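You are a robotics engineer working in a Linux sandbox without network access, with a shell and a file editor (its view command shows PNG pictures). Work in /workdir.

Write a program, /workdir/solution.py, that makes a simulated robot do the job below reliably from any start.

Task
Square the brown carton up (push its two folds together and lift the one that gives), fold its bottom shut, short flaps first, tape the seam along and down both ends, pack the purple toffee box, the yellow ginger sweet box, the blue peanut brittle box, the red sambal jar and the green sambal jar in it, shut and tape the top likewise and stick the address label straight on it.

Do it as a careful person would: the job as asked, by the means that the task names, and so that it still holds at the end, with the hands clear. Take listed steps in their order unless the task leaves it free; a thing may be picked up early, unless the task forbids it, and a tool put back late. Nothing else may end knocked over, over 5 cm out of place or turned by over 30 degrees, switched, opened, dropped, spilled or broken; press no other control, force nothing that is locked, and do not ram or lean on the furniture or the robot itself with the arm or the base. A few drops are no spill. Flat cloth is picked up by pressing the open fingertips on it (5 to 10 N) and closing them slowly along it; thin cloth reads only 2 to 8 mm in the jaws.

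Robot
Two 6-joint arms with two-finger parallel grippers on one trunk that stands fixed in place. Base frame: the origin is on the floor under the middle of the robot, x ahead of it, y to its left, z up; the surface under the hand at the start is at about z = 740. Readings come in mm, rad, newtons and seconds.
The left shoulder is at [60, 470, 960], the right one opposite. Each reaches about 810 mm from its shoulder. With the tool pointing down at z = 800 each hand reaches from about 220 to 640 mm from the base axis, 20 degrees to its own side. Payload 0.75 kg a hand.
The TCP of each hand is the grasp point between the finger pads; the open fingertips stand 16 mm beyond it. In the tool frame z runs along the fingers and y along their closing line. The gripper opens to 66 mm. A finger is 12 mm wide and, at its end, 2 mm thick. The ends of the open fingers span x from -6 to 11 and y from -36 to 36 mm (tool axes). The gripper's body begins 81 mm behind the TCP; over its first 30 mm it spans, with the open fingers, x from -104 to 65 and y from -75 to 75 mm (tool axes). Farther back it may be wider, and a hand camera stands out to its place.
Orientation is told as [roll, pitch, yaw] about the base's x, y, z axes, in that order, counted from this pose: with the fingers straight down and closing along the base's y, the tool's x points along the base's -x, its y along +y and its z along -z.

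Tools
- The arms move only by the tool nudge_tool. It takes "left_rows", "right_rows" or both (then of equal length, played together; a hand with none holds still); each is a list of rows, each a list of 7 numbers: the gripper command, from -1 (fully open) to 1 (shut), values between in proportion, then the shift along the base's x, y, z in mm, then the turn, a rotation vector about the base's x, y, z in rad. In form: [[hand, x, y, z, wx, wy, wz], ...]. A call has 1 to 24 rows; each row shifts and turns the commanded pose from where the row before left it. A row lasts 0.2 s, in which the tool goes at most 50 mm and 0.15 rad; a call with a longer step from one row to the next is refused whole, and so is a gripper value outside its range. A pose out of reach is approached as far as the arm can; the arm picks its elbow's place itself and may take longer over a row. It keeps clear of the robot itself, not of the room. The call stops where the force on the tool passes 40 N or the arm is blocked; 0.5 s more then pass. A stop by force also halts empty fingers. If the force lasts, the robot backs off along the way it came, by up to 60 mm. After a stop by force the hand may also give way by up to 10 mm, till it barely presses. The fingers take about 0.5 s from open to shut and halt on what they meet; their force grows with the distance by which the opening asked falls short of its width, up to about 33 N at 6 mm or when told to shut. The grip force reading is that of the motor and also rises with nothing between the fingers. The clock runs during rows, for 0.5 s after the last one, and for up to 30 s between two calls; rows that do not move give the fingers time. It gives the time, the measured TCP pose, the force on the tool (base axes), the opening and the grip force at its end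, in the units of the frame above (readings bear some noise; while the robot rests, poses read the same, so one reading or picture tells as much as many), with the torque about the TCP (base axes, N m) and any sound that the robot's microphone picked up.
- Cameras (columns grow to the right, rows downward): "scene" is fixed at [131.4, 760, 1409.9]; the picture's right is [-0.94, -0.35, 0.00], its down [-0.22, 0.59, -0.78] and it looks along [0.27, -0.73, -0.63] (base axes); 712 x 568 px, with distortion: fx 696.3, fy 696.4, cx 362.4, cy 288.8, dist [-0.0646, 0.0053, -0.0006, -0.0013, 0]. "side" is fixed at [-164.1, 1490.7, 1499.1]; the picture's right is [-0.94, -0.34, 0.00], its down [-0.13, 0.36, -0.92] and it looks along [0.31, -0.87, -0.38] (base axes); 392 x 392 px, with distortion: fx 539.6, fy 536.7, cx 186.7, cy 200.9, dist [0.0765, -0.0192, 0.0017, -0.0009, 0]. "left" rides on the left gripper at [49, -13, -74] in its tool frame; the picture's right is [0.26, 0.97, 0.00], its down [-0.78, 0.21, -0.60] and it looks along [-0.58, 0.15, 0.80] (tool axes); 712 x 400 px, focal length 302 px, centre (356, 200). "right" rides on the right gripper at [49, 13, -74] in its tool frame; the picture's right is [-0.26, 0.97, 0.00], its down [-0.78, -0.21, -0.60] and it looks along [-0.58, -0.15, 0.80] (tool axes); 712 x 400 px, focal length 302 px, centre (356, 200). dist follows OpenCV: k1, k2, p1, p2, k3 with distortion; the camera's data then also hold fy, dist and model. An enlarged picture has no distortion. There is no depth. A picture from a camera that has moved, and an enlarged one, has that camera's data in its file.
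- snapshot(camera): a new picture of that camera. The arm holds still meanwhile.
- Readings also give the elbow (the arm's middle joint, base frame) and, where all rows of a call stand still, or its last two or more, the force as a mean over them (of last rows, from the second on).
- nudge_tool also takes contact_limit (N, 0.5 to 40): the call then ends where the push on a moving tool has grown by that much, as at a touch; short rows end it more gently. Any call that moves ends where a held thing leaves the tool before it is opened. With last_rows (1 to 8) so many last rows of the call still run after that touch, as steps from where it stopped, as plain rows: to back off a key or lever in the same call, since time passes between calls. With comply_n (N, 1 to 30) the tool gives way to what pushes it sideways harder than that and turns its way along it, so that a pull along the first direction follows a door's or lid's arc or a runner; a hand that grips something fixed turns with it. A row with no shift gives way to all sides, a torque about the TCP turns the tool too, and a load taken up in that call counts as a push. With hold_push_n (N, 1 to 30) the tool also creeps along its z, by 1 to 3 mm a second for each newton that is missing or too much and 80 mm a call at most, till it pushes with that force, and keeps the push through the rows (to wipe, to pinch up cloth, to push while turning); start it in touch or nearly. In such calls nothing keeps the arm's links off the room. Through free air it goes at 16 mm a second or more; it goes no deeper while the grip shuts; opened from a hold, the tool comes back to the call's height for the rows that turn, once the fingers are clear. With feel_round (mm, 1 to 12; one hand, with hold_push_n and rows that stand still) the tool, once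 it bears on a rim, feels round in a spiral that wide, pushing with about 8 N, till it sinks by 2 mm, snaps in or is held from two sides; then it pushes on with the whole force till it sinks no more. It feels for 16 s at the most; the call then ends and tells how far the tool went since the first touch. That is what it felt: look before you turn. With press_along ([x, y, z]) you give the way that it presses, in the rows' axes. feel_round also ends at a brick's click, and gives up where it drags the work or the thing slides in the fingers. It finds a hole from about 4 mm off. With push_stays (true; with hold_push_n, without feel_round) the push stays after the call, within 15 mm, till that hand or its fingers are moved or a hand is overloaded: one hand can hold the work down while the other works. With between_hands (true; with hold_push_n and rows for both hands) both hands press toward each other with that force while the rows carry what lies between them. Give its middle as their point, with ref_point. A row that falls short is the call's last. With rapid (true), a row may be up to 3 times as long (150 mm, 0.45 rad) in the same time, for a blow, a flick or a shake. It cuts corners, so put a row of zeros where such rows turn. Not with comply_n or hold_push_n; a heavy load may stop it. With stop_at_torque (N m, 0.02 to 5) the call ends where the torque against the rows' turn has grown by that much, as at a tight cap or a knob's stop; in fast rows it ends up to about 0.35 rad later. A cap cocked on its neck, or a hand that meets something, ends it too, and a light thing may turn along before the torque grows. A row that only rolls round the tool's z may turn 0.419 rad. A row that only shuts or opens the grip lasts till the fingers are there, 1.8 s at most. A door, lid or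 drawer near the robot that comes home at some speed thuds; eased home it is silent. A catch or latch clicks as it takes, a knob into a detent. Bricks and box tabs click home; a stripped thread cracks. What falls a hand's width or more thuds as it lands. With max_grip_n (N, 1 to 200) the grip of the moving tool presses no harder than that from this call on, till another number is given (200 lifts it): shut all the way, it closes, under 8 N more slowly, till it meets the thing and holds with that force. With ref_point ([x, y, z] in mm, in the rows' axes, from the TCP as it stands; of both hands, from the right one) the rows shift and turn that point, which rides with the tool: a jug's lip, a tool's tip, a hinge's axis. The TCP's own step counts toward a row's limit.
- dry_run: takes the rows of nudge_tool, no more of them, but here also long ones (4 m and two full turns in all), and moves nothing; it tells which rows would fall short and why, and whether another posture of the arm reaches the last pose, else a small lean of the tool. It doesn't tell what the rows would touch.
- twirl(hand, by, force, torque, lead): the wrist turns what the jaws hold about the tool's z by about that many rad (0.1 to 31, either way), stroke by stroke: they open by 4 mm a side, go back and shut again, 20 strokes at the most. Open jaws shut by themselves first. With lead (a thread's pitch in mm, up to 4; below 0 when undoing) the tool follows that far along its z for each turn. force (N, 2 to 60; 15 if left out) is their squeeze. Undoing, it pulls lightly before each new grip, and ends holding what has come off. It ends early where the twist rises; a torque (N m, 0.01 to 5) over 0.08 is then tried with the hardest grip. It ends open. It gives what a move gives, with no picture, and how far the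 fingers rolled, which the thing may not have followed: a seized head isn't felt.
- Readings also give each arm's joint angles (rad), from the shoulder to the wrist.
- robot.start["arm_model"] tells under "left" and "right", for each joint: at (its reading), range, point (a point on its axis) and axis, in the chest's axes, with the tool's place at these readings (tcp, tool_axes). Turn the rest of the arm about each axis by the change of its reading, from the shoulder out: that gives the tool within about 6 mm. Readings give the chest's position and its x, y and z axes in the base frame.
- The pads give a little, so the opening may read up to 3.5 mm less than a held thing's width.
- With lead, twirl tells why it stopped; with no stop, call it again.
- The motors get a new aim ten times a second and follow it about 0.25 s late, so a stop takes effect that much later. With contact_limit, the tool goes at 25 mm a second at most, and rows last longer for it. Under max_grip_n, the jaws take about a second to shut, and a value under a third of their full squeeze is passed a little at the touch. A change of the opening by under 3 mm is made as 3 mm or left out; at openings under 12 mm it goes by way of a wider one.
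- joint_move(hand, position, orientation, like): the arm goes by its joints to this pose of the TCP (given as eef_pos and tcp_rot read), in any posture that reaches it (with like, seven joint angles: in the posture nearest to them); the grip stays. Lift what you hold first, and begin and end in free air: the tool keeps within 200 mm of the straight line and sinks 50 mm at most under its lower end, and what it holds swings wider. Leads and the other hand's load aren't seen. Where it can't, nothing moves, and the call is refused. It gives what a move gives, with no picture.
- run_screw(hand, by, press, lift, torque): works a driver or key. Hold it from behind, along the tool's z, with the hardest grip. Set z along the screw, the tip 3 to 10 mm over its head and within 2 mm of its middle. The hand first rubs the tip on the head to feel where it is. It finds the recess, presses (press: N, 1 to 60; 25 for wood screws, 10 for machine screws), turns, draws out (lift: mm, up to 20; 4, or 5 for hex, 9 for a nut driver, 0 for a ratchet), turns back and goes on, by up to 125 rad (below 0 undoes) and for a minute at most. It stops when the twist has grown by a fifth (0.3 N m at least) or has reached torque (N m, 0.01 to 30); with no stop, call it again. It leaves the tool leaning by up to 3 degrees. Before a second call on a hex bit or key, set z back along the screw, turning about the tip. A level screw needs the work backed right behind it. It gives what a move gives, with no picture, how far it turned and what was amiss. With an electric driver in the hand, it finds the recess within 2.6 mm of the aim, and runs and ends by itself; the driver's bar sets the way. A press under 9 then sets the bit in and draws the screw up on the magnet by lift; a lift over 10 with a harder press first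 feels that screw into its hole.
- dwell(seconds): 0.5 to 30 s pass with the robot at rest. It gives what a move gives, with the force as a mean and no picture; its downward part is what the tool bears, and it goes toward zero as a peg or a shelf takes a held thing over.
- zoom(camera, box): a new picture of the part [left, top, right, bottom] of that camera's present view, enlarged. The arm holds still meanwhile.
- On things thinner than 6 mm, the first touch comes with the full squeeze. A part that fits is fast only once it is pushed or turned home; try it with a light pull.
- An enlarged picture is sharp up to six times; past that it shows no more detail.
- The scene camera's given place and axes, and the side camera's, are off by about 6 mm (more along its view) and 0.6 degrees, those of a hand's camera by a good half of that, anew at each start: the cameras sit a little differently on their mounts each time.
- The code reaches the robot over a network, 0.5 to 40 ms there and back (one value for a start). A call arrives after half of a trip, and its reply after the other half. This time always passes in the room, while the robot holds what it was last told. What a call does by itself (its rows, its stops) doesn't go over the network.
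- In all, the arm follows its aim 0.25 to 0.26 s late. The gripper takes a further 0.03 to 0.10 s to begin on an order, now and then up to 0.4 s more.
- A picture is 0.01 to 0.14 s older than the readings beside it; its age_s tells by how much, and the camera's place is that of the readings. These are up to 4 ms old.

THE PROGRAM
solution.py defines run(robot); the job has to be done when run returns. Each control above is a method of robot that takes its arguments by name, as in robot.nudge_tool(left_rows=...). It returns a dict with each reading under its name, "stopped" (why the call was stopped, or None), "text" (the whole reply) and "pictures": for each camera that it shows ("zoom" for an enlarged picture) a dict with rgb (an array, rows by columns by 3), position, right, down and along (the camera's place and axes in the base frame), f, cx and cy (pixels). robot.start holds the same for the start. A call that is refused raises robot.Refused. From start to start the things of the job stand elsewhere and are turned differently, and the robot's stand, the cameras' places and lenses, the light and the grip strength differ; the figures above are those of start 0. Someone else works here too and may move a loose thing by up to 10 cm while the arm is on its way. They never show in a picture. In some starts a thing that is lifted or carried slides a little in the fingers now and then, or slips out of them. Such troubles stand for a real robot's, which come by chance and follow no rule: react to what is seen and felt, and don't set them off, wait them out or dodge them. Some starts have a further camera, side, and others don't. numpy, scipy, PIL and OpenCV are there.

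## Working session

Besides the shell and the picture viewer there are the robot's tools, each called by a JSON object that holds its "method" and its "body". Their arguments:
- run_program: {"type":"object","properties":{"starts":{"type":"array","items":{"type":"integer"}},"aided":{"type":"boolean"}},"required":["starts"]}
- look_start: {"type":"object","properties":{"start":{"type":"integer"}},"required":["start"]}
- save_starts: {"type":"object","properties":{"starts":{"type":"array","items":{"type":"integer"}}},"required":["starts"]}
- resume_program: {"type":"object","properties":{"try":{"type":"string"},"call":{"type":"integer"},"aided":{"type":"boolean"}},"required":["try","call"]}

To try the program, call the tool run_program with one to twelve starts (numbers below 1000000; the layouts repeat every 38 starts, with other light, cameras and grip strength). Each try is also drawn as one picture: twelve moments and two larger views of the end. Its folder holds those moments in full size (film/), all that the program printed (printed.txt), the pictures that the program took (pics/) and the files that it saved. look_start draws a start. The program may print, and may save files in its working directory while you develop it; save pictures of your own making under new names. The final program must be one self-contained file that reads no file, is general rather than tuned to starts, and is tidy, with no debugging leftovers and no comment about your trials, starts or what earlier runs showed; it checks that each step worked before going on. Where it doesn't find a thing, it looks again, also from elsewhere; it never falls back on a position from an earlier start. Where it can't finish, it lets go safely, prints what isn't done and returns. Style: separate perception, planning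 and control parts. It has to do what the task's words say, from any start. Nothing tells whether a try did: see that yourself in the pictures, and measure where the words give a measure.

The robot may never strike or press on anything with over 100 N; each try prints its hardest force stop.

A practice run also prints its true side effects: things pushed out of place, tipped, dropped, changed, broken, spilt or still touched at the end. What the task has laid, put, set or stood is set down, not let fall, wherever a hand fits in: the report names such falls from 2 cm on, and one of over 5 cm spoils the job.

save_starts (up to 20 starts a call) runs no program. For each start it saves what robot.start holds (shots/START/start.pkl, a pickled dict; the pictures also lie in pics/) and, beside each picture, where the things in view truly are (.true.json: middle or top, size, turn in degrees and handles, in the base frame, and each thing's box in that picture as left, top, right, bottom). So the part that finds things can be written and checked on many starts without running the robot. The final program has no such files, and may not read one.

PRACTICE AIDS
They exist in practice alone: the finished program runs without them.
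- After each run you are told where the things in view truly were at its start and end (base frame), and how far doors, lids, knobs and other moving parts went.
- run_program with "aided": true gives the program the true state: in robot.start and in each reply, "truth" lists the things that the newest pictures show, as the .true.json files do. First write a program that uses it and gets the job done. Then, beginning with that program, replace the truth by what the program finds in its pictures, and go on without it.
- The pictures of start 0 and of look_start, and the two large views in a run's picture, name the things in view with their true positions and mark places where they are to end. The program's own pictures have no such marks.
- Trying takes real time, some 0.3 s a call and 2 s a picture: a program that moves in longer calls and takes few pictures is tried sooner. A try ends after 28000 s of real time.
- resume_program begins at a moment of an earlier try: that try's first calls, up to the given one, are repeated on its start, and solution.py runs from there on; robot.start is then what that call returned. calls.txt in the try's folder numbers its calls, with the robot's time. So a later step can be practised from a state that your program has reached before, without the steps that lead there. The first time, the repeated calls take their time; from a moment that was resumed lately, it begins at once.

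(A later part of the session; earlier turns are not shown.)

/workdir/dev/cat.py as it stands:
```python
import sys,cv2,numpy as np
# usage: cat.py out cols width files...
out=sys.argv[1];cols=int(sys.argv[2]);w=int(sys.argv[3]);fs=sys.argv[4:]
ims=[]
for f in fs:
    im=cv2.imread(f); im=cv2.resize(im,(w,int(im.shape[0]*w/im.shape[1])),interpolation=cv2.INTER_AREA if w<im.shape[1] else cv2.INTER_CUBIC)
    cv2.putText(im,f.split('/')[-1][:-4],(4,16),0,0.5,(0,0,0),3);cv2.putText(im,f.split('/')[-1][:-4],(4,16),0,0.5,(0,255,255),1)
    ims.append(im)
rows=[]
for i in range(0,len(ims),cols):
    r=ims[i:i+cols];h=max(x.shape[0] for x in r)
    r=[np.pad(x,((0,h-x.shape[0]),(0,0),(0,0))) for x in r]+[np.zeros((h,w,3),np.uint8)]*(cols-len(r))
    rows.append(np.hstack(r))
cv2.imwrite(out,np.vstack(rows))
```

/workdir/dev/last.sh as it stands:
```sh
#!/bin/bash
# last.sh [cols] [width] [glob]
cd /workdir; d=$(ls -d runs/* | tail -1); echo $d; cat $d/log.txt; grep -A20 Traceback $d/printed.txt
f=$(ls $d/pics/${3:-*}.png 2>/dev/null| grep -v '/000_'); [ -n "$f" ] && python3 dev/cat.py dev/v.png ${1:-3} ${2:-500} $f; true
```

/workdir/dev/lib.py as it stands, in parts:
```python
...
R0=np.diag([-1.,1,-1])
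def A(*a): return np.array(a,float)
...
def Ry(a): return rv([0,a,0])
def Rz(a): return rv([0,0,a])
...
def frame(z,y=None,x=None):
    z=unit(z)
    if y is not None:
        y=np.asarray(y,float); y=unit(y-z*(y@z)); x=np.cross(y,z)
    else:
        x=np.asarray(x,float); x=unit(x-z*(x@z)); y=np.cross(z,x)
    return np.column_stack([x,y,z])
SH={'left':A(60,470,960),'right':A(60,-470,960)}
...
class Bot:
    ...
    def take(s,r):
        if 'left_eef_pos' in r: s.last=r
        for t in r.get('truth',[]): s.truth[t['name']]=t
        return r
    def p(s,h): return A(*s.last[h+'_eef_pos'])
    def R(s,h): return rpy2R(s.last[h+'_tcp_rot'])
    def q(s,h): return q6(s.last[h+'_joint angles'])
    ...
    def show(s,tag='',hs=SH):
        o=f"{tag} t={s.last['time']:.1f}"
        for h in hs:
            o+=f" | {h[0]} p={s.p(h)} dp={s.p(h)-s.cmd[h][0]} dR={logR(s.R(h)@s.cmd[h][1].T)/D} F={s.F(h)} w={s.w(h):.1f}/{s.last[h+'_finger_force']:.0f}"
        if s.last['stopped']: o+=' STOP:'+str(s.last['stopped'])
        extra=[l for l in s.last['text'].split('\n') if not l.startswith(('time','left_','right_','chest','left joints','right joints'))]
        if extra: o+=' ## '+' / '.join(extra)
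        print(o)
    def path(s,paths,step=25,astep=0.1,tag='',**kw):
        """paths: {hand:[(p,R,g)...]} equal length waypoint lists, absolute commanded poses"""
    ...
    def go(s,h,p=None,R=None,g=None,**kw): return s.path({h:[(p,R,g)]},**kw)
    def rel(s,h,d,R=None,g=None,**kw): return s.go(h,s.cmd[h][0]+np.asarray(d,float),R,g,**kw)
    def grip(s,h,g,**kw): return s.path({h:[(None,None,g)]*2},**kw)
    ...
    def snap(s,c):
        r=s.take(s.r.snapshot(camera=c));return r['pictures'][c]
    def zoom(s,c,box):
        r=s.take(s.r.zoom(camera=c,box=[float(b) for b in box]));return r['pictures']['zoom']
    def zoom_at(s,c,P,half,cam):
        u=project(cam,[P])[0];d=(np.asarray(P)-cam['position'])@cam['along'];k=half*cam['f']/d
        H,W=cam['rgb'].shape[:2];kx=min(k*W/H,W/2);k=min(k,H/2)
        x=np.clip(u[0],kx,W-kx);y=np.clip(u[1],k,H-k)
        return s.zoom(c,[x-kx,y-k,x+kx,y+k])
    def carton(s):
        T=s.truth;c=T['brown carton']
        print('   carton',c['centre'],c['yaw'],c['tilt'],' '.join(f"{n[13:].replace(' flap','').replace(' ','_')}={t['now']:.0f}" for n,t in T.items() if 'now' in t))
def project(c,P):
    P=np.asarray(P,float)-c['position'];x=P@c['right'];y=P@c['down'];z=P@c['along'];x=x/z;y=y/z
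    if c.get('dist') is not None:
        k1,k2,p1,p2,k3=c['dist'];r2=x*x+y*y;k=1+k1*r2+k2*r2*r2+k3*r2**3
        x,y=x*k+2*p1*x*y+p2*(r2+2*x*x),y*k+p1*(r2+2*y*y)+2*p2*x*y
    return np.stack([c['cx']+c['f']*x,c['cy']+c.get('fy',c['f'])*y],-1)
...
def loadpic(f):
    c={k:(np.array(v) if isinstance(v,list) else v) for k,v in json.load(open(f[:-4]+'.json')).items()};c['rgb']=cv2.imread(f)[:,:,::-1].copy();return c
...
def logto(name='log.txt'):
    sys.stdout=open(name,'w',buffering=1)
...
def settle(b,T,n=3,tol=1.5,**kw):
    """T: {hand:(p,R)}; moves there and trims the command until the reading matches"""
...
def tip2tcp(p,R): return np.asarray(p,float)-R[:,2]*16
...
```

{"method": "run_program", "body": {"starts": [3], "aided": true}}

```text
start 3: the program ran to its end; ended at 17 s after 20 calls; force stops 1, the hardest at 43 N; side effects: paket left is still touched; paket back bottom is still touched; paket right bottom is still touched; picture: runs/008_start3/film.png
truly, at the start (base frame, mm): brown carton middle [414.0, -7.0, 742.0], turned -85.0 degrees; purple toffee box middle [335.0, 192.0, 756.0], turned -92.0 degrees; brown carton inside top [370.0, -11.0, 828.0], turned -85.0 degrees; yellow ginger sweet box middle [447.0, 317.0, 755.0], turned -151.0 degrees; blue peanut brittle box middle [524.0, 213.0, 757.0], turned 12.0 degrees; red sambal jar middle [260.0, 163.0, 770.0], turned -19.0 degrees; green sambal jar middle [258.0, 315.0, 770.0], turned 127.0 degrees; address label middle [623.0, -304.0, 815.0], turned -113.0 degrees; brown carton front bottom flap middle [321.0, -16.0, 742.0], turned to 0.0 degrees (shut 90.0, open 0.0); brown carton left bottom flap middle [321.0, 20.0, 749.0], turned to 0.0 degrees (shut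 90.0, open 0.0); brown carton back bottom flap middle [337.0, -185.0, 752.0], turned to 0.0 degrees (shut 90.0, open 0.0); brown carton left wall middle [411.0, 28.0, 749.0], turned to 2.0 degrees (shut 90.0, open 0.0); brown carton back wall middle [430.0, -176.0, 752.0], turned to 178.0 degrees (shut 90.0, open 0.0); brown carton right bottom flap middle [344.0, -219.0, 745.0], turned to -0.0 degrees (shut 90.0, open 0.0); brown carton right wall middle [433.0, -211.0, 745.0], turned to 2.0 degrees (shut 90.0, open 0.0); brown carton front top flap middle [507.0, 2.0, 742.0], turned to 0.0 degrees (shut 90.0, open 0.0)
truly, at the end (base frame, mm): brown carton middle [434.0, 6.0, 744.0], turned -78.0 degrees; purple toffee box middle [334.0, 195.0, 756.0], turned -91.0 degrees; brown carton inside top [391.0, -2.0, 831.0], turned -78.0 degrees; yellow ginger sweet box middle [447.0, 317.0, 755.0], turned -151.0 degrees; blue peanut brittle box middle [524.0, 213.0, 757.0], turned 12.0 degrees; red sambal jar middle [260.0, 163.0, 770.0], turned -19.0 degrees; green sambal jar middle [258.0, 315.0, 770.0], turned 127.0 degrees; address label middle [623.0, -304.0, 815.0], turned -113.0 degrees; brown carton left wall middle [420.0, 76.0, 814.0], turned to 53.3 degrees (shut 90.0, open 0.0); brown carton right wall middle [469.0, -162.0, 814.0], turned to 53.3 degrees (shut 90.0, open 0.0); brown carton left top flap middle [509.0, 94.0, 814.0], turned to -0.0 degrees (shut 90.0, open 0.0); brown carton right bottom flap middle [381.0, -180.0, 815.0], turned to 0.2 degrees (shut 90.0, open 0.0); brown carton left bottom flap middle [332.0, 58.0, 815.0], turned to -0.0 degrees (shut 90.0, open 0.0); brown carton back wall middle [455.0, -92.0, 885.0], turned to 126.7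 degrees (shut 90.0, open 0.0); brown carton back bottom flap middle [363.0, -111.0, 885.0], turned to -0.0 degrees (shut 90.0, open 0.0); brown carton right top flap middle [557.0, -144.0, 813.0], turned to -0.0 degrees (shut 90.0, open 0.0)
truly, parts that move: brown carton front bottom flap turns from 90 (shut) to 0 (open) degrees: 0 at the start, 0 to 0 on the way, 0 at the end; brown carton left bottom flap turns from 90 (shut) to 0 (open) degrees: 0 at the start, 0 to 0 on the way, -0 at the end; brown carton back bottom flap turns from 90 (shut) to 0 (open) degrees: 0 at the start, 0 to 0 on the way, -0 at the end; brown carton left wall turns from 90 (shut) to 0 (open) degrees: 2 at the start, 2 to 53.3 on the way, 53.3 at the end; brown carton back wall turns from 90 (shut) to 0 (open) degrees: 178 at the start, 126.7 to 178 on the way, 126.7 at the end; brown carton right bottom flap turns from 90 (shut) to 0 (open) degrees: -0 at the start, -0.5 to 0.2 on the way, 0.2 at the end; brown carton right wall turns from 90 (shut) to 0 (open) degrees: 2 at the start, 2 to 53.3 on the way, 53.3 at the end; brown carton front top flap turns from 90 (shut) to 0 (open) degrees: 0 at the start, 0 to 0 on the way, 0 at the end
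```

```bash
/workdir/dev/last.sh 3 560
```

```text
runs/008_start3
 t=4.2 | l p=[395.7 132.8 821.8] dp=[-6.4  3.7  1.5] dR=[ 0.3  1.8 -0.3] F=[-2.8  1.6  0.3] w=66.0/0 | r p=[ 436.  -318.3  823.6] dp=[-5.4  1.7  5.5] dR=[0.4 2.2 0.5] F=[-1.9 -0.8  0.7] w=66.0/0
 t=5.3 | l p=[399.7 129.1 766.2] dp=[-2.4  0.   5.9] dR=[-0.3  1.3 -0.4] F=[0.8 0.6 0.4] w=66.0/0 | r p=[ 435.1 -317.9  764.8] dp=[-6.3  2.1  6.7] dR=[0.6 2.3 0.9] F=[-1.1  0.6  1.3] w=66.0/0
 t=6.0 | l p=[402.9 129.4 761.9] dp=[-1.4  0.3  6.9] dR=[-0.8  1.1 -0.3] F=[ 1.1 -1.8  1.2] w=66.0/0 | r p=[ 439.8 -318.4  763.5] dp=[-7.2  3.5 11.4] dR=[1.2 2.4 1.4] F=[-6.7 -1.5 12.1] w=66.0/0
 t=6.9 | l p=[403.4 129.1 760.7] dp=[-0.1  0.3  7.1] dR=[-1.3  1.  -0.1] F=[ 0.4 -1.7  1.7] w=66.0/0 | r p=[ 440.1 -318.7  763.4] dp=[-8.4  4.6 16.2] dR=[1.9 2.9 1.8] F=[-12.5  -6.7  27. ] w=66.0/0
   carton [414.0, -7.0, 742.0] -85.0 0 front_bottom=0 left_bottom=0 back_bottom=0 left_wall=2 back_wall=178 right_bottom=-0 right_wall=2 front_top=0 left_top=0 right_top=-0
 t=8.1 | l p=[402.8 126.6 756.1] dp=[-1.8  9.8  2.5] dR=[-0.4  1.8  0.4] F=[-4.4  6.3  5.2] w=65.7/0 | r p=[ 440.2 -318.8  763.3] dp=[ -7.  -10.5  16.1] dR=[1.7 3.  1.4] F=[-16.8 -15.2  31.4] w=66.0/0
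   carton [414.0, -7.0, 742.0] -85.0 0 front_bottom=0 left_bottom=0 back_bottom=0 left_wall=2 back_wall=178 right_bottom=-0 right_wall=2 front_top=0 left_top=0 right_top=-0
 t=9.4 | r p=[ 440.6 -304.   768.7] dp=[-5.6 -6.2 -3.6] dR=[0.2 3.1 0.1] F=[ 0.9 -2.2 -2.6] w=66.0/0
 t=9.4 | l p=[402.7 126.5 756.3] dp=[-1.9  9.7  2.7] dR=[-0.2  1.8  0.2] F=[-6.   6.4  9.9] w=65.3/0
   carton [421.0, -1.0, 742.0] -81.0 0 front_bottom=0 left_bottom=0 back_bottom=0 left_wall=2 back_wall=178 right_bottom=-0 right_wall=2 front_top=0 left_top=0 right_top=-0
 t=10.7 | r p=[ 442.5 -301.8  792.2] dp=[ -3.1 -11.7  -4.5] dR=[ 0.   3.1 -0.7] F=[ 1.8 -3.5 -2.6] w=66.0/0
 t=10.7 | l p=[402.8 126.4 756.3] dp=[-1.8  9.6  2.7] dR=[-0.1  1.7  0.2] F=[-5.4  6.8  7.7] w=65.3/0
   carton [421.0, -1.0, 749.0] -81.0 4 front_bottom=0 left_bottom=0 back_bottom=0 left_wall=2 back_wall=178 right_bottom=-0 right_wall=2 front_top=0 left_top=0 right_top=-0
 t=12.1 | r p=[ 445.7 -297.9  814. ] dp=[  1.2 -20.2  -5.5] dR=[-0.3  2.9 -1.6] F=[ 1.4 -7.1 -1.2] w=66.0/0
 t=12.1 | l p=[402.8 126.5 756.2] dp=[-1.8  9.7  2.6] dR=[-0.1  1.7  0.2] F=[-4.8  7.6  8.6] w=65.3/0
   carton [420.0, 0.0, 755.0] -81.0 7 front_bottom=0 left_bottom=0 back_bottom=0 left_wall=2 back_wall=178 right_bottom=-0 right_wall=2 front_top=0 left_top=0 right_top=-0
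 t=13.8 | r p=[ 446.4 -279.8  843.9] dp=[  4.3 -29.   -5.5] dR=[-0.8  2.6 -1.8] F=[ -1.  -12.9   2. ] w=66.0/0
 t=13.8 | l p=[402.9 126.6 756.2] dp=[-1.7  9.8  2.6] dR=[-0.1  1.7  0.2] F=[-4.1  7.3  7.7] w=65.3/0
   carton [421.0, -2.0, 742.0] -81.0 0 front_bottom=0 left_bottom=-0 back_bottom=-0 left_wall=29 back_wall=151 right_bottom=-0 right_wall=29 front_top=0 left_top=-0 right_top=-0
 t=15.6 | r p=[ 452.3 -257.9  874.4] dp=[ 13.3 -42.2   2. ] dR=[-1.   1.7 -2.6] F=[ -6.4 -22.2  13.7] w=66.0/0
 t=15.6 | l p=[405.9 129.6 756.3] dp=[ 1.3 12.8  2.7] dR=[-0.   1.7  0.8] F=[-5.6 10.4 12.2] w=65.3/0
   carton [426.0, 1.0, 742.0] -80.0 0 front_bottom=0 left_bottom=-0 back_bottom=-0 left_wall=41 back_wall=139 right_bottom=0 right_wall=41 front_top=0 left_top=-0 right_top=-0
 t=17.5 | r p=[ 460.4 -227.2  904.1] dp=[ 24.9 -52.4  17.3] dR=[ 0.   0.4 -3.5] F=[ 0.1 -1.2  0.4] w=66.0/0 STOP:stopped in row 6 (right hand): the force on the tool passed its limit at 43 N (the readings are from after the stop); the commanded pose is now the measured one ## stops so far: 1, the hardest at 43 N / stopped in row 6 (right hand): the force on the tool passed its limit at 43 N (the readings are from after the stop); the commanded pose is now the measured one
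 t=17.5 | l p=[410.2 134.8 756.4] dp=[ 5.6 18.   2.8] dR=[0.1 1.8 1.9] F=[-3.6  3.3  4.9] w=65.3/0 STOP:stopped in row 6 (right hand): the force on the tool passed its limit at 43 N (the readings are from after the stop); the commanded pose is now the measured one ## stops so far: 1, the hardest at 43 N / stopped in row 6 (right hand): the force on the tool passed its limit at 43 N (the readings are from after the stop); the commanded pose is now the measured one
   carton [434.0, 6.0, 744.0] -78.0 1 front_bottom=0 left_bottom=-0 back_bottom=-0 left_wall=53 back_wall=127 right_bottom=0 right_wall=53 front_top=0 left_top=-0 right_top=-0
```

View /workdir/dev/v.png

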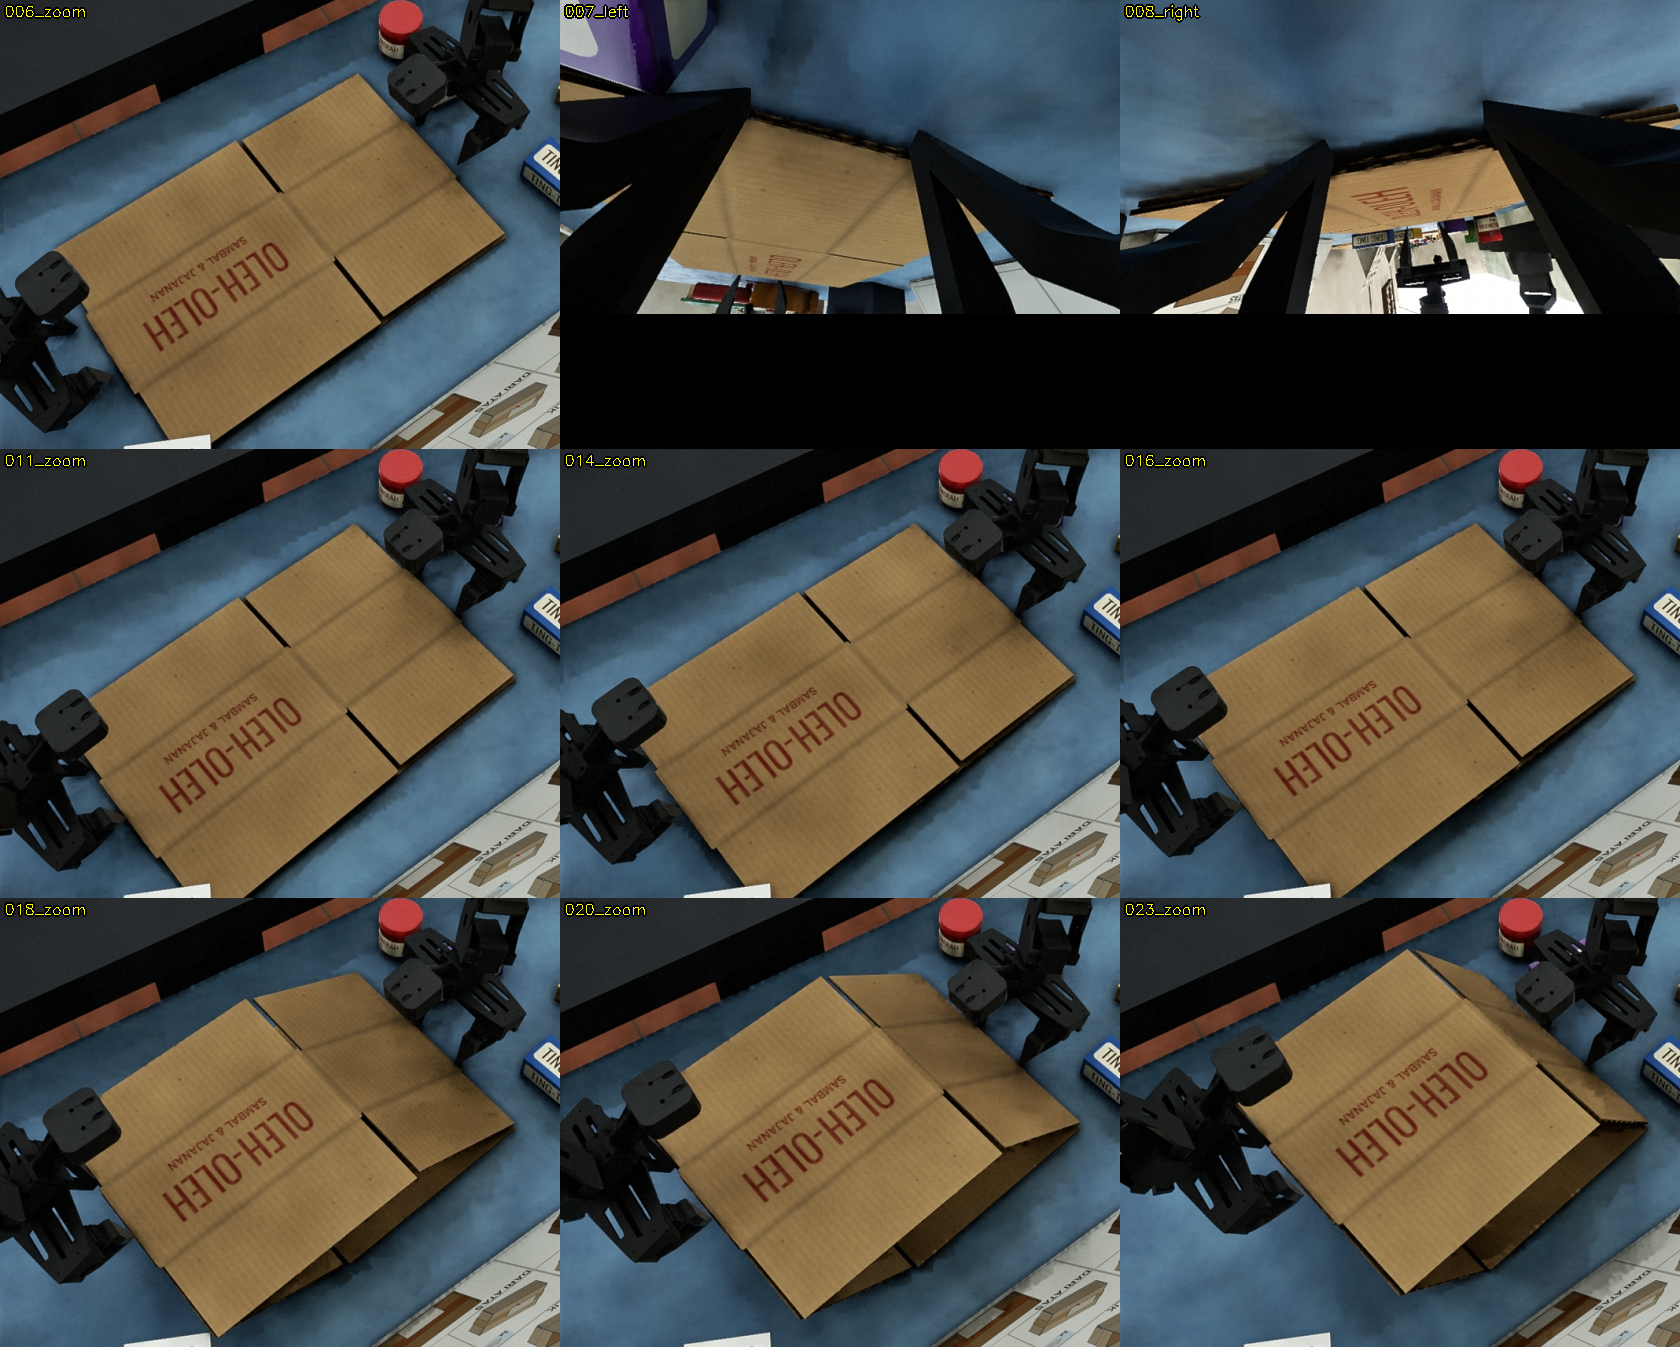

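```bash
cd /workdir; python3 - <<'E'
import re
s=open('dev/lib.py').read()
s=s.replace("""        if s.last['stopped']: o+=' STOP:'+str(s.last['stopped'])
""","").replace("if not l.startswith(('time',","if not l.startswith(('stops so far','time',")
s=s.replace("""        T=s.truth;c=T['brown carton']
        print('   carton',c['centre'],c['yaw'],c['tilt'],' '.join(f"{n[13:].replace(' flap','').replace(' ','_')}={t['now']:.0f}" for n,t in T.items() if 'now' in t))""",
"""        T=s.truth;c=T['brown carton']
        g=lambda n:(f"{T['brown carton '+n]['now']:.0f}" if 'brown carton '+n in T else '?')+('' if 'brown carton '+n in s.fresh else '~')
        print('   carton',c['centre'],c['yaw'],c['tilt'],'wall',g('left wall'),'bot LRFB',*[g(a+' bottom flap') for a in ('left','right','front','back')],'top',*[g(a+' top flap') for a in ('left','right','front','back')])""")
s=s.replace("""        for t in r.get('truth',[]): s.truth[t['name']]=t
""","""        for t in r.get('truth',[]): s.truth[t['name']]=t
        s.fresh={t['name'] for t in r.get('truth',[])}
""")
open('dev/lib.py','w').write(s)
E
cat > solution.py <<'E'
import sys;sys.path.insert(0,'/workdir/dev')
from lib import *
def run(robot):
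    logto()
    b=Bot(robot);cam=robot.start['pictures']['scene']
    c=b.truth['brown carton'];C=A(*c['centre']);u=Rz(c['yaw']*D)@A(1,0,0);v=np.cross(Z,u)
    RL=frame(-Z+u*.7,x=-u);RR=frame(-Z-u*.7,x=u)
    L=C-u*132;L[2]=747;Rr=C+u*305;Rr[2]=747
    b.quiet=True
    settle(b,{'left':(tip2tcp(L+Z*60,RL),RL),'right':(tip2tcp(Rr+Z*60,RR),RR)},n=1)
    b.path({h:[(b.cmd[h][0]-Z*63,None)] for h in SH})
    b.quiet=False
    def pic(): b.zoom_at('scene',C+u*60+Z*60,230,cam);b.carton()
    b.path({'left':[(b.cmd['left'][0]+u*20,None)],'right':[(b.cmd['right'][0]-u*25,None)]},step=5);b.carton()
    base=b.cmd['right'][0]
    for th in (10,20,30,40,50,60,75,90,105,120):
        t=th*D;p=base-u*170*(1-np.cos(t))-u*12+Z*(170*np.sin(t)-th/15)
        b.go('right',p,step=8);b.carton()
        if th in (30,60,90,120):pic()
    b.show()
    for th in (105,90,75,60):
        t=th*D;p=base-u*170*(1-np.cos(t))-u*12+Z*(170*np.sin(t)-th/15)
        b.go('right',p,step=8);b.carton()
    b.rel('right',u*80);pic()
    b.take(robot.dwell(seconds=20));pic()
E
```

```text
(no output)
```

{"method": "run_program", "body": {"starts": [3], "aided": true}}

```text
start 3: the program ran to its end; ended at 53 s after 26 calls; force stops 2, the hardest at 48 N; side effects: none; picture: runs/009_start3/film.png
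truly, at the start (base frame, mm): brown carton middle [414.0, -7.0, 742.0], turned -85.0 degrees; purple toffee box middle [335.0, 192.0, 756.0], turned -92.0 degrees; brown carton inside top [370.0, -11.0, 828.0], turned -85.0 degrees; yellow ginger sweet box middle [447.0, 317.0, 755.0], turned -151.0 degrees; blue peanut brittle box middle [524.0, 213.0, 757.0], turned 12.0 degrees; red sambal jar middle [260.0, 163.0, 770.0], turned -19.0 degrees; green sambal jar middle [258.0, 315.0, 770.0], turned 127.0 degrees; address label middle [623.0, -304.0, 815.0], turned -113.0 degrees; brown carton front bottom flap middle [321.0, -16.0, 742.0], turned to 0.0 degrees (shut 90.0, open 0.0); brown carton left bottom flap middle [321.0, 20.0, 749.0], turned to 0.0 degrees (shut 90.0, open 0.0); brown carton back bottom flap middle [337.0, -185.0, 752.0], turned to 0.0 degrees (shut 90.0, open 0.0); brown carton left wall middle [411.0, 28.0, 749.0], turned to 2.0 degrees (shut 90.0, open 0.0); brown carton back wall middle [430.0, -176.0, 752.0], turned to 178.0 degrees (shut 90.0, open 0.0); brown carton right bottom flap middle [344.0, -219.0, 745.0], turned to -0.0 degrees (shut 90.0, open 0.0); brown carton right wall middle [433.0, -211.0, 745.0], turned to 2.0 degrees (shut 90.0, open 0.0); brown carton front top flap middle [507.0, 2.0, 742.0], turned to 0.0 degrees (shut 90.0, open 0.0)
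truly, at the end (base frame, mm): brown carton middle [479.0, 25.0, 742.0], turned -92.0 degrees; purple toffee box middle [330.0, 201.0, 756.0], turned -92.0 degrees; brown carton inside top [435.0, 27.0, 828.0], turned -92.0 degrees; yellow ginger sweet box middle [447.0, 317.0, 755.0], turned -151.0 degrees; blue peanut brittle box middle [561.0, 226.0, 757.0], turned 7.0 degrees; red sambal jar middle [260.0, 163.0, 770.0], turned -19.0 degrees; green sambal jar middle [258.0, 315.0, 770.0], turned 127.0 degrees; address label middle [623.0, -304.0, 815.0], turned -113.0 degrees; brown carton left wall middle [482.0, 78.0, 796.0], turned to 36.4 degrees (shut 90.0, open 0.0); brown carton left bottom flap middle [392.0, 81.0, 795.0], turned to 1.0 degrees (shut 90.0, open 0.0); brown carton right wall middle [472.0, -164.0, 793.0], turned to 36.4 degrees (shut 90.0, open 0.0); brown carton left top flap middle [571.0, 75.0, 796.0], turned to 0.0 degrees (shut 90.0, open 0.0); brown carton right bottom flap middle [382.0, -160.0, 793.0], turned to 0.8 degrees (shut 90.0, open 0.0); brown carton front bottom flap middle [386.0, 29.0, 742.0], turned to 0.3 degrees (shut 90.0, open 0.0); brown carton back wall middle [474.0, -111.0, 846.0], turned to 143.6 degrees (shut 90.0, open 0.0); brown carton back bottom flap middle [380.0, -107.0, 847.0], turned to -0.2 degrees (shut 90.0, open 0.0)
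truly, parts that move: brown carton front bottom flap turns from 90 (shut) to 0 (open) degrees: 0 at the start, 0 to 0.3 on the way, 0.3 at the end; brown carton left bottom flap turns from 90 (shut) to 0 (open) degrees: 0 at the start, 0 to 1.4 on the way, 1 at the end; brown carton back bottom flap turns from 90 (shut) to 0 (open) degrees: 0 at the start, -0.2 to 0 on the way, -0.2 at the end; brown carton left wall turns from 90 (shut) to 0 (open) degrees: 2 at the start, 2 to 100 on the way, 36.4 at the end; brown carton back wall turns from 90 (shut) to 0 (open) degrees: 178 at the start, 80 to 178 on the way, 143.6 at the end; brown carton right bottom flap turns from 90 (shut) to 0 (open) degrees: -0 at the start, -0.2 to 5.9 on the way, 0.8 at the end; brown carton right wall turns from 90 (shut) to 0 (open) degrees: 2 at the start, 2 to 100 on the way, 36.4 at the end; brown carton front top flap turns from 90 (shut) to 0 (open) degrees: 0 at the start, 0 to 0 on the way, 0 at the end
```

```bash
/workdir/dev/last.sh 3 500
```

```text
runs/009_start3
 t=7.5 | l p=[406.6 118.  758.8] dp=[-2.   6.1  1.4] dR=[-0.4  1.4 -0.2] F=[-2.   1.8  2.4] w=66.0/0 | r p=[ 442.7 -319.8  763.6] dp=[ -1.4 -23.4  11.2] dR=[ 0.7  2.6 -0.4] F=[-13.3 -16.6  25.2] w=66.0/0
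   carton [414.0, -10.0, 742.0] -84.0 0 wall 2 bot LRFB 0 -0 0~ 0~ top 0 -0 0 ?~
 t=9.1 | r p=[ 446.4 -308.3  774.8] dp=[  3.5 -26.4  -6.5] dR=[-0.6  2.8 -2.8] F=[ 1.3 -9.9 -1.4] w=66.0/0
   carton [420.0, -8.0, 744.0] -82.0 1 wall 2 bot LRFB 0 -0 0~ 0 top 0 -0 0~ ?~
 t=10.4 | r p=[ 447.  -304.1  802.4] dp=[  4.8 -29.9  -6.8] dR=[-0.7  2.6 -2.8] F=[  1.3 -11.6  -1.5] w=66.0/0
   carton [421.0, -7.0, 746.0] -81.0 2 wall 9 bot LRFB 0 -0 0~ 0 top 0 -0 0~ ?~
 t=11.7 | r p=[ 447.3 -291.8  830.8] dp=[  6.2 -30.   -4.6] dR=[-0.6  2.5 -2.7] F=[  0.2 -12.9   1. ] w=66.0/0
   carton [423.0, -7.0, 742.0] -81.0 0 wall 24 bot LRFB 0 -0 0~ 0 top 0 -0 0~ ?~
   carton [423.0, -7.0, 742.0] -81.0 0 wall 24 bot LRFB 0 -0 0~ 0 top 0 -0 0~ ?~
 t=13.1 | r p=[ 447.6 -276.6  856.4] dp=[  8.  -31.8  -2.6] dR=[-0.7  2.3 -2.4] F=[ -1.6 -13.5   5.6] w=66.0/0
   carton [425.0, -6.0, 742.0] -81.0 0 wall 34 bot LRFB 0 -0 0~ 0 top 0 -0 0~ ?~
 t=14.4 | r p=[ 447.3 -256.3  880.7] dp=[  9.5 -32.3   1.4] dR=[-0.6  2.  -2. ] F=[ -4.  -16.5  10.9] w=66.0/0
   carton [427.0, -5.0, 742.0] -81.0 0 wall 44 bot LRFB 0 -0 0~ 0 top 0 -0 0~ ?~
 t=15.7 | r p=[ 445.8 -224.6  906.8] dp=[ 10.1 -24.8  11.1] dR=[ 0.2  1.5 -1.6] F=[ -6.9 -15.9  17.7] w=66.0/0
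   carton [430.0, -3.0, 742.0] -80.0 0 wall 58 bot LRFB 0 -0 0~ 0 top 0 -0 0~ ?~
   carton [430.0, -3.0, 742.0] -80.0 0 wall 58 bot LRFB 0 -0 0~ 0 top 0 -0 0~ ?~
 t=17.4 | r p=[ 436.1 -163.8  932. ] dp=[ 4.  -4.9 20.4] dR=[ 1.8  1.2 -0.6] F=[-2.1 -6.2 16.3] w=66.0/0
   carton [431.0, -3.0, 742.0] -80.0 0 wall 81 bot LRFB 0 0 0~ 0 top 0 -0 0~ ?~
 t=19.1 | r p=[ 449.6 -153.4  933.7] dp=[ 21.3 -38.3  17.3] dR=[-0.1  1.  -2.6] F=[-10.8 -26.1  22. ] w=66.0/0
   carton [442.0, 0.0, 742.0] -79.0 0 wall 84 bot LRFB 0 6 0~ 0 top 0 -0 0~ ?~
   carton [442.0, 0.0, 742.0] -79.0 0 wall 84 bot LRFB 0 6 0~ 0 top 0 -0 0~ ?~
 t=20.5 | r p=[ 463.8 -144.3  935.4] dp=[ 39.4 -73.   25.8] dR=[-0.8 -1.  -3.4] F=[-2.  -6.1  7.4] w=66.0/0 ## stopped in row 5 (right hand): the force on the tool passed its limit at 48 N (the readings are from after the stop); the commanded pose is now the measured one
   carton [450.0, 5.0, 742.0] -79.0 0 wall 85 bot LRFB 0 3 0~ -0 top 0 -0 0~ ?~
 t=23.8 | r p=[ 470.4 -104.3  937.6] dp=[ 49.5 -73.9  45.9] dR=[ 2.  -2.3 -4.5] F=[1.1 0.1 2.9] w=66.0/0 ## stopped in row 14 (right hand): the force on the tool passed its limit at 40 N (the readings are from after the stop); the commanded pose is now the measured one
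   carton [479.0, 17.0, 742.0] -86.0 0 wall 94 bot LRFB 0 2 0~ -0 top 0 -0 0~ ?~
   carton [479.0, 17.0, 742.0] -86.0 0 wall 94 bot LRFB 0 2 0~ -0 top 0 -0 0~ ?~
 t=23.8 | l p=[460.1 178.3 759.3] dp=[51.5 66.4  1.9] dR=[-0.9  2.7 11.4] F=[ 0.3  0.6 -1.3] w=66.0/0 | r p=[ 470.4 -104.3  937.6] dp=[0. 0. 0.] dR=[0. 0. 0.] F=[1.1 0.1 2.9] w=66.0/0 ## stopped in row 14 (right hand): the force on the tool passed its limit at 40 N (the readings are from after the stop); the commanded pose is now the measured one
 t=26.0 | r p=[455.8 -92.8 935.5] dp=[ 31.4 -21.5  25.9] dR=[ 1.8 -3.  -3.5] F=[ 5.9 -6.2 14.6] w=64.7/0
   carton [488.0, 13.0, 746.0] -91.0 4 wall 100 bot LRFB 1 1 0~ -0 top 0 -0 0~ ?~
 t=27.7 | r p=[ 435.4 -118.1  926.7] dp=[ 7.1 -3.  10.3] dR=[ 0.9 -1.4 -0.7] F=[3.2 0.  5.3] w=66.0/0
   carton [478.0, 18.0, 742.0] -94.0 0 wall 90 bot LRFB 1 1 0~ -0 top 0 -0 0~ ?~
 t=29.4 | r p=[ 435.6 -161.5  919.9] dp=[ 3.5 -2.6  8.3] dR=[ 0.5 -0.9 -0.2] F=[ 0.8 -1.5  4.3] w=66.0/0
   carton [479.0, 20.0, 742.0] -93.0 0 wall 74 bot LRFB 1 1 0~ -0 top 0 -0 0~ ?~
 t=31.1 | r p=[ 436.7 -203.7  897.7] dp=[ 1.  -3.9  2. ] dR=[ 0.1 -0.1 -0.4] F=[ 3.1 -0.3  0.3] w=66.0/0
   carton [479.0, 25.0, 742.0] -92.0 0 wall 56 bot LRFB 1 1 0~ -0 top 0 -0 0~ ?~
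 t=32.5 | r p=[ 442.2 -280.9  896.2] dp=[-0.5 -1.4  0.5] dR=[ 0.3  0.3 -0.1] F=[ 2.1  0.6 -1.2] w=66.0/0
   carton [479.0, 25.0, 742.0] -92.0 0 wall 36 bot LRFB 1 1 0 -0 top 0 -0~ 0~ ?~
   carton [479.0, 25.0, 742.0] -92.0 0 wall 36 bot LRFB 1 1 0 -0 top 0 -0~ 0~ ?~
```

View /workdir/dev/v.png

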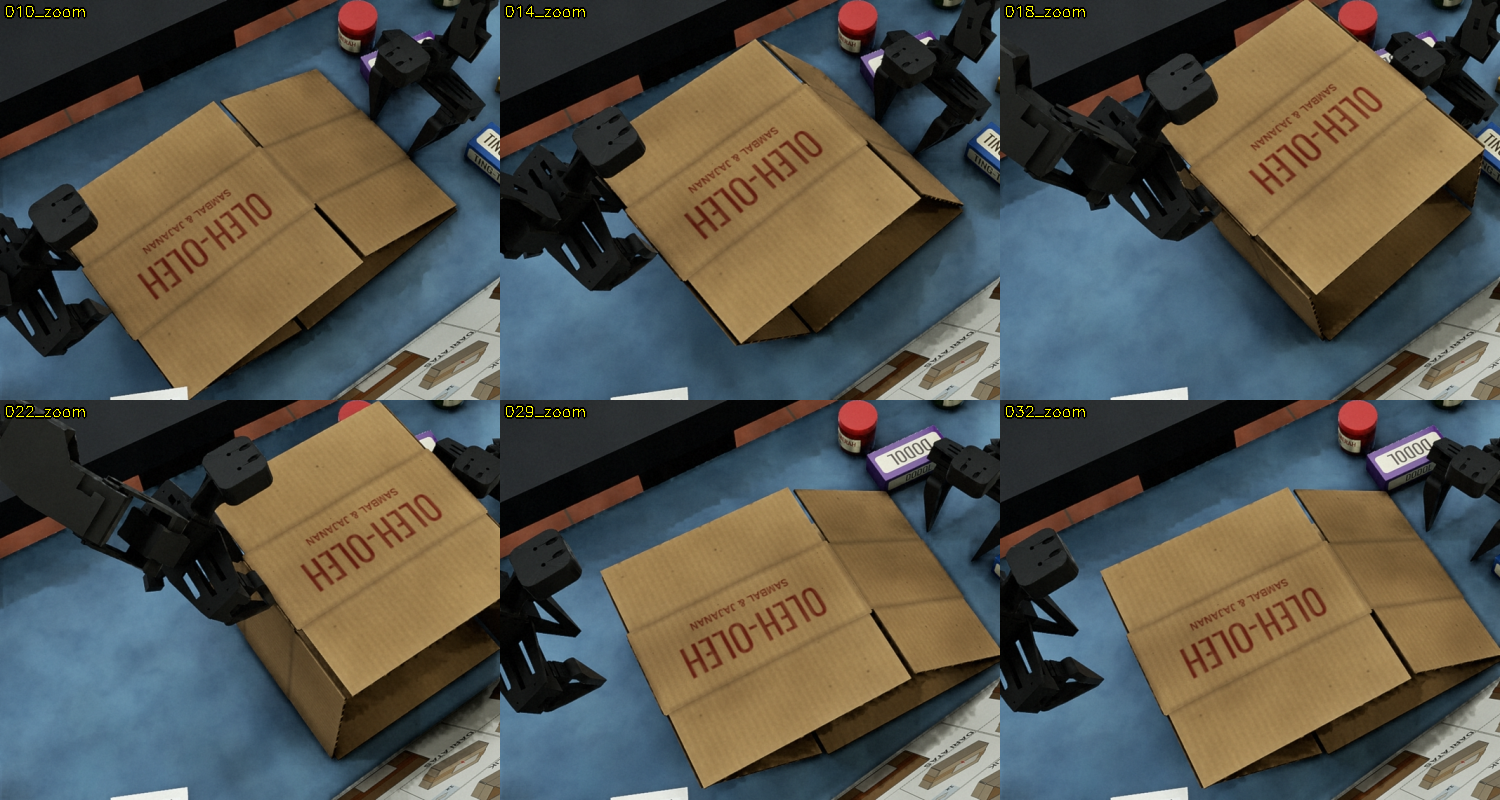

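```bash
cd /workdir; cat >> dev/lib.py <<'E'
def rectify(c,O,ex,ey,xr,yr,res=1.):
    xs=np.arange(xr[0],xr[1],res);ys=np.arange(yr[1],yr[0],-res)
    P=np.asarray(O)+xs[None,:,None]*ex+ys[:,None,None]*ey
    uv=project(c,P.reshape(-1,3)).reshape(len(ys),len(xs),2).astype(np.float32)
    return cv2.remap(c['rgb'],uv[...,0],uv[...,1],cv2.INTER_LINEAR)
def grid(im,xr,yr,res,step=20):
    im=im.copy()
    for x in range(int(np.ceil(xr[0]/step))*step,int(xr[1]),step):
        i=int((x-xr[0])/res);im[::4,i]=255;cv2.putText(im,str(x),(i+2,12),0,.4,(255,255,0),1)
    for y in range(int(np.ceil(yr[0]/step))*step,int(yr[1]),step):
        i=min(int((yr[1]-y)/res),len(im)-1);im[i,::4]=255;cv2.putText(im,str(y),(2,i-2),0,.4,(255,255,0),1)
    return im
E
cat > solution.py <<'E'
import sys;sys.path.insert(0,'/workdir/dev')
from lib import *
def run(robot):
    logto()
    b=Bot(robot);cam=robot.start['pictures']['scene']
    b.go('right',A(330,-440,1000),Ry(10*D)@R0);b.snap('right')
    g=b.truth['red tape gun'];print(g);G=A(*g['centre']);gx=Rz(g['yaw']*D)@A(1,0,0);gy=np.cross(Z,gx)
    b.go('right',A(300,-200,1050),R0)
    b.zoom_at('scene',G,160,cam)
    b.zoom_at('scene',G+gx*135-gy*30,50,cam)
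    b.snap('side')
E
```

```text
(no output)
```

{"method": "run_program", "body": {"starts": [3], "aided": true}}

```text
start 3: the program ran to its end; ended at 6 s after 6 calls; force stops 0; side effects: none; picture: runs/010_start3/film.png
truly, at the start (base frame, mm): brown carton middle [414.0, -7.0, 742.0], turned -85.0 degrees; purple toffee box middle [335.0, 192.0, 756.0], turned -92.0 degrees; brown carton inside top [370.0, -11.0, 828.0], turned -85.0 degrees; yellow ginger sweet box middle [447.0, 317.0, 755.0], turned -151.0 degrees; blue peanut brittle box middle [524.0, 213.0, 757.0], turned 12.0 degrees; red sambal jar middle [260.0, 163.0, 770.0], turned -19.0 degrees; green sambal jar middle [258.0, 315.0, 770.0], turned 127.0 degrees; address label middle [623.0, -304.0, 815.0], turned -113.0 degrees; brown carton front bottom flap middle [321.0, -16.0, 742.0], turned to 0.0 degrees (shut 90.0, open 0.0); brown carton left bottom flap middle [321.0, 20.0, 749.0], turned to 0.0 degrees (shut 90.0, open 0.0); brown carton back bottom flap middle [337.0, -185.0, 752.0], turned to 0.0 degrees (shut 90.0, open 0.0); brown carton left wall middle [411.0, 28.0, 749.0], turned to 2.0 degrees (shut 90.0, open 0.0); brown carton back wall middle [430.0, -176.0, 752.0], turned to 178.0 degrees (shut 90.0, open 0.0); brown carton right bottom flap middle [344.0, -219.0, 745.0], turned to -0.0 degrees (shut 90.0, open 0.0); brown carton right wall middle [433.0, -211.0, 745.0], turned to 2.0 degrees (shut 90.0, open 0.0); brown carton front top flap middle [507.0, 2.0, 742.0], turned to 0.0 degrees (shut 90.0, open 0.0)
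truly, at the end (base frame, mm): brown carton middle [414.0, -7.0, 742.0], turned -85.0 degrees; purple toffee box middle [335.0, 192.0, 756.0], turned -92.0 degrees; brown carton inside top [370.0, -11.0, 828.0], turned -85.0 degrees; yellow ginger sweet box middle [447.0, 317.0, 755.0], turned -151.0 degrees; blue peanut brittle box middle [524.0, 213.0, 757.0], turned 12.0 degrees; red sambal jar middle [260.0, 163.0, 770.0], turned -19.0 degrees; green sambal jar middle [258.0, 315.0, 770.0], turned 127.0 degrees; address label middle [623.0, -304.0, 815.0], turned -113.0 degrees; brown carton back bottom flap middle [337.0, -185.0, 752.0], turned to 0.0 degrees (shut 90.0, open 0.0); brown carton right bottom flap middle [344.0, -219.0, 745.0], turned to -0.0 degrees (shut 90.0, open 0.0); brown carton left wall middle [411.0, 28.0, 749.0], turned to 2.0 degrees (shut 90.0, open 0.0); brown carton left bottom flap middle [321.0, 20.0, 749.0], turned to 0.0 degrees (shut 90.0, open 0.0); brown carton back wall middle [430.0, -176.0, 752.0], turned to 178.0 degrees (shut 90.0, open 0.0); brown carton right wall middle [433.0, -211.0, 745.0], turned to 2.0 degrees (shut 90.0, open 0.0); brown carton left top flap middle [500.0, 37.0, 749.0], turned to 0.0 degrees (shut 90.0, open 0.0); brown carton front bottom flap middle [321.0, -16.0, 742.0], turned to 0.0 degrees (shut 90.0, open 0.0)
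truly, parts that move: brown carton front bottom flap turns from 90 (shut) to 0 (open) degrees: 0 at the start, 0 to 0 on the way, 0 at the end; brown carton left bottom flap turns from 90 (shut) to 0 (open) degrees: 0 at the start, 0 to 0 on the way, 0 at the end; brown carton back bottom flap turns from 90 (shut) to 0 (open) degrees: 0 at the start, 0 to 0 on the way, 0 at the end; brown carton left wall turns from 90 (shut) to 0 (open) degrees: 2 at the start, 2 to 2 on the way, 2 at the end; brown carton back wall turns from 90 (shut) to 0 (open) degrees: 178 at the start, 178 to 178 on the way, 178 at the end; brown carton right bottom flap turns from 90 (shut) to 0 (open) degrees: -0 at the start, -0 to -0 on the way, -0 at the end; brown carton right wall turns from 90 (shut) to 0 (open) degrees: 2 at the start, 2 to 2 on the way, 2 at the end; brown carton front top flap turns from 90 (shut) to 0 (open) degrees: 0 at the start, 0 to 0 on the way, 0 at the end
```

```bash
cd /workdir; dev/last.sh; python3 - <<'E'
import sys;sys.path.insert(0,'dev')
from lib import *
import glob
d=sorted(glob.glob('runs/*'))[-1]
g=eval([l for l in open(d+'/log.txt') if 'tape gun' in l][0])
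G=A(*g['centre']);gx=Rz(g['yaw']*D)@A(1,0,0);gy=np.cross(Z,gx)
f=sorted(glob.glob(d+'/pics/*zoom.png'))
c=loadpic(f[0]);c2=loadpic(f[1]);ims=[]
for z in (794,742):
    G[2]=z;xr=(-180,180);yr=(-80,80)
    a=grid(rectify(c,G,gx,gy,xr,yr,.4),xr,yr,.4)
    xr=(90,170);yr=(-70,10)
    ims.append(np.hstack([a,grid(rectify(c2,G,gx,gy,xr,yr,.2),xr,yr,.2,10)]))
cv2.imwrite('dev/v.png',np.vstack(ims)[:,:,::-1])
print(Rz(-g['yaw']*D)@(c['position']-G))
E
```

```text
runs/010_start3
 t=3.6 | r p=[ 332.3 -437.4 1005.8] dp=[2.3 2.6 5.8] dR=[ 0.8  0.  -0.4] F=[ 1.9  1.3 -0.5] w=66.0/0
{'name': 'red tape gun', 'centre': [457.0, -500.0, 769.0], 'size': [307.0, 125.0, 58.0], 'yaw': 9.0, 'tilt': 0, 'foot_top_z': [740.0, 798.0], 'handles': [[367.0, -532.0, 769.0]]}
 t=6.1 | r p=[ 299.4 -202.6 1052.9] dp=[-0.6 -2.6  2.9] dR=[0.2 0.3 0.3] F=[-1.  -2.1 -1.3] w=66.0/0
[433.7 187.  943.4]
```

View /workdir/dev/v.png

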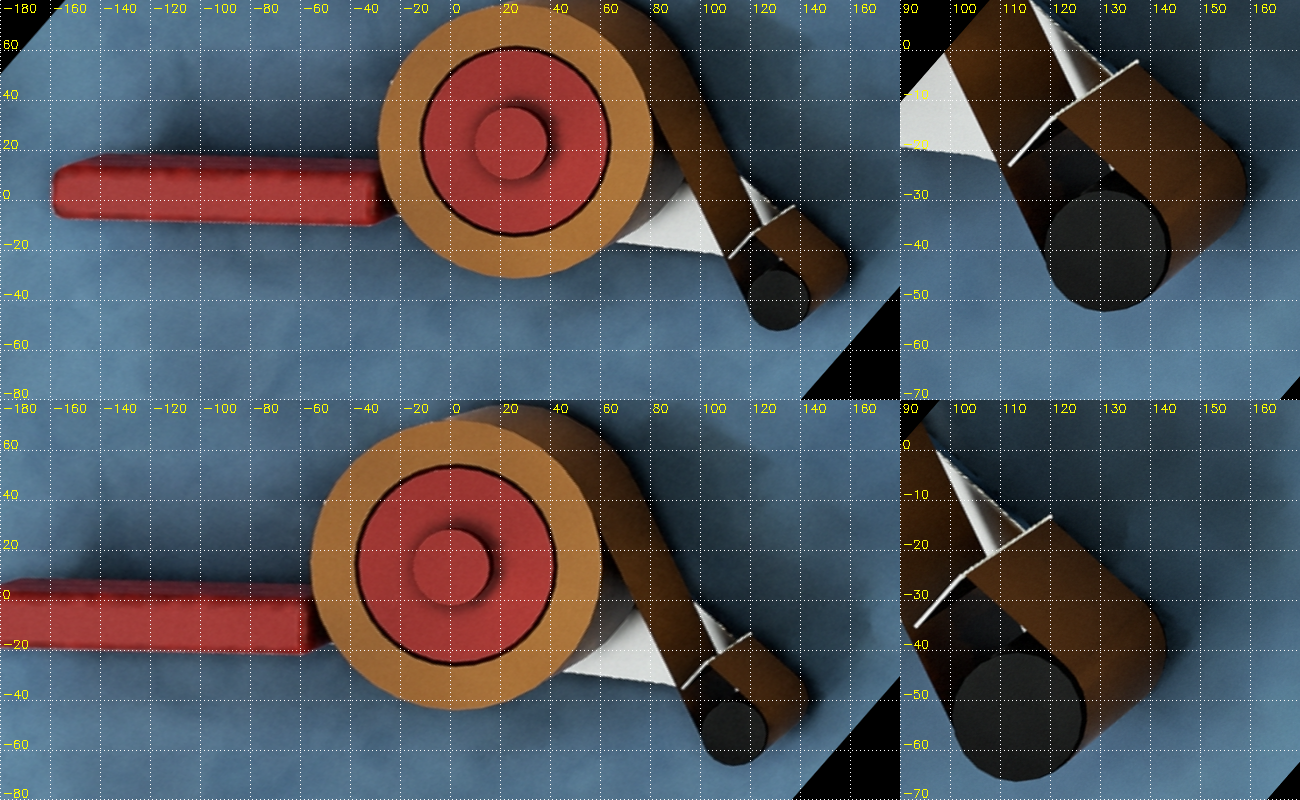

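```bash
cd /workdir; cat >> dev/lib.py <<'E'
def tr(b,n):
    t=b.truth.get(n)
    print('   ',n,'' if n in b.fresh else '(stale)',{k:v for k,v in t.items() if k not in('name',)} if t else None)
E
cat > solution.py <<'E'
import sys;sys.path.insert(0,'/workdir/dev')
from lib import *
def run(robot):
    logto()
    b=Bot(robot);cam=robot.start['pictures']['scene'];h='right'
    b.path({'left':[(A(300,350,1050),R0)],h:[(A(330,-440,1000),Ry(10*D)@R0)]});b.snap('right')
    g=b.truth['red tape gun'];G=A(*g['centre']);gx=Rz(g['yaw']*D)@A(1,0,0);gy=np.cross(Z,gx)
    be=30*D
    R=frame(-Z*np.cos(be)+gx*np.sin(be),y=gy);P=G-gx*50-gy*17
    settle(b,{h:(P-R[:,2]*80,R)},n=1);b.snap(h)
    settle(b,{h:(P,R)},n=2);b.snap(h)
    b.grip(h,1);b.snap(h);b.zoom_at('scene',G,160,cam);tr(b,'red tape gun')
    b.rel(h,Z*120,step=10);b.take(robot.dwell(seconds=2));b.show();b.snap(h);b.zoom_at('scene',G+Z*100,160,cam);tr(b,'red tape gun')
    RG=np.column_stack([gx,gy,Z]);T=RG.T@R
    RU=np.column_stack([-Z,A(1,0,0),A(0,-1,0)])
    b.rel(h,Z*100)
    b.go(h,A(450,-200,1050),RU@T,astep=.07);b.snap(h);b.snap('scene');tr(b,'red tape gun');print(b.q(h)/D)
E
```

```text
(no output)
```

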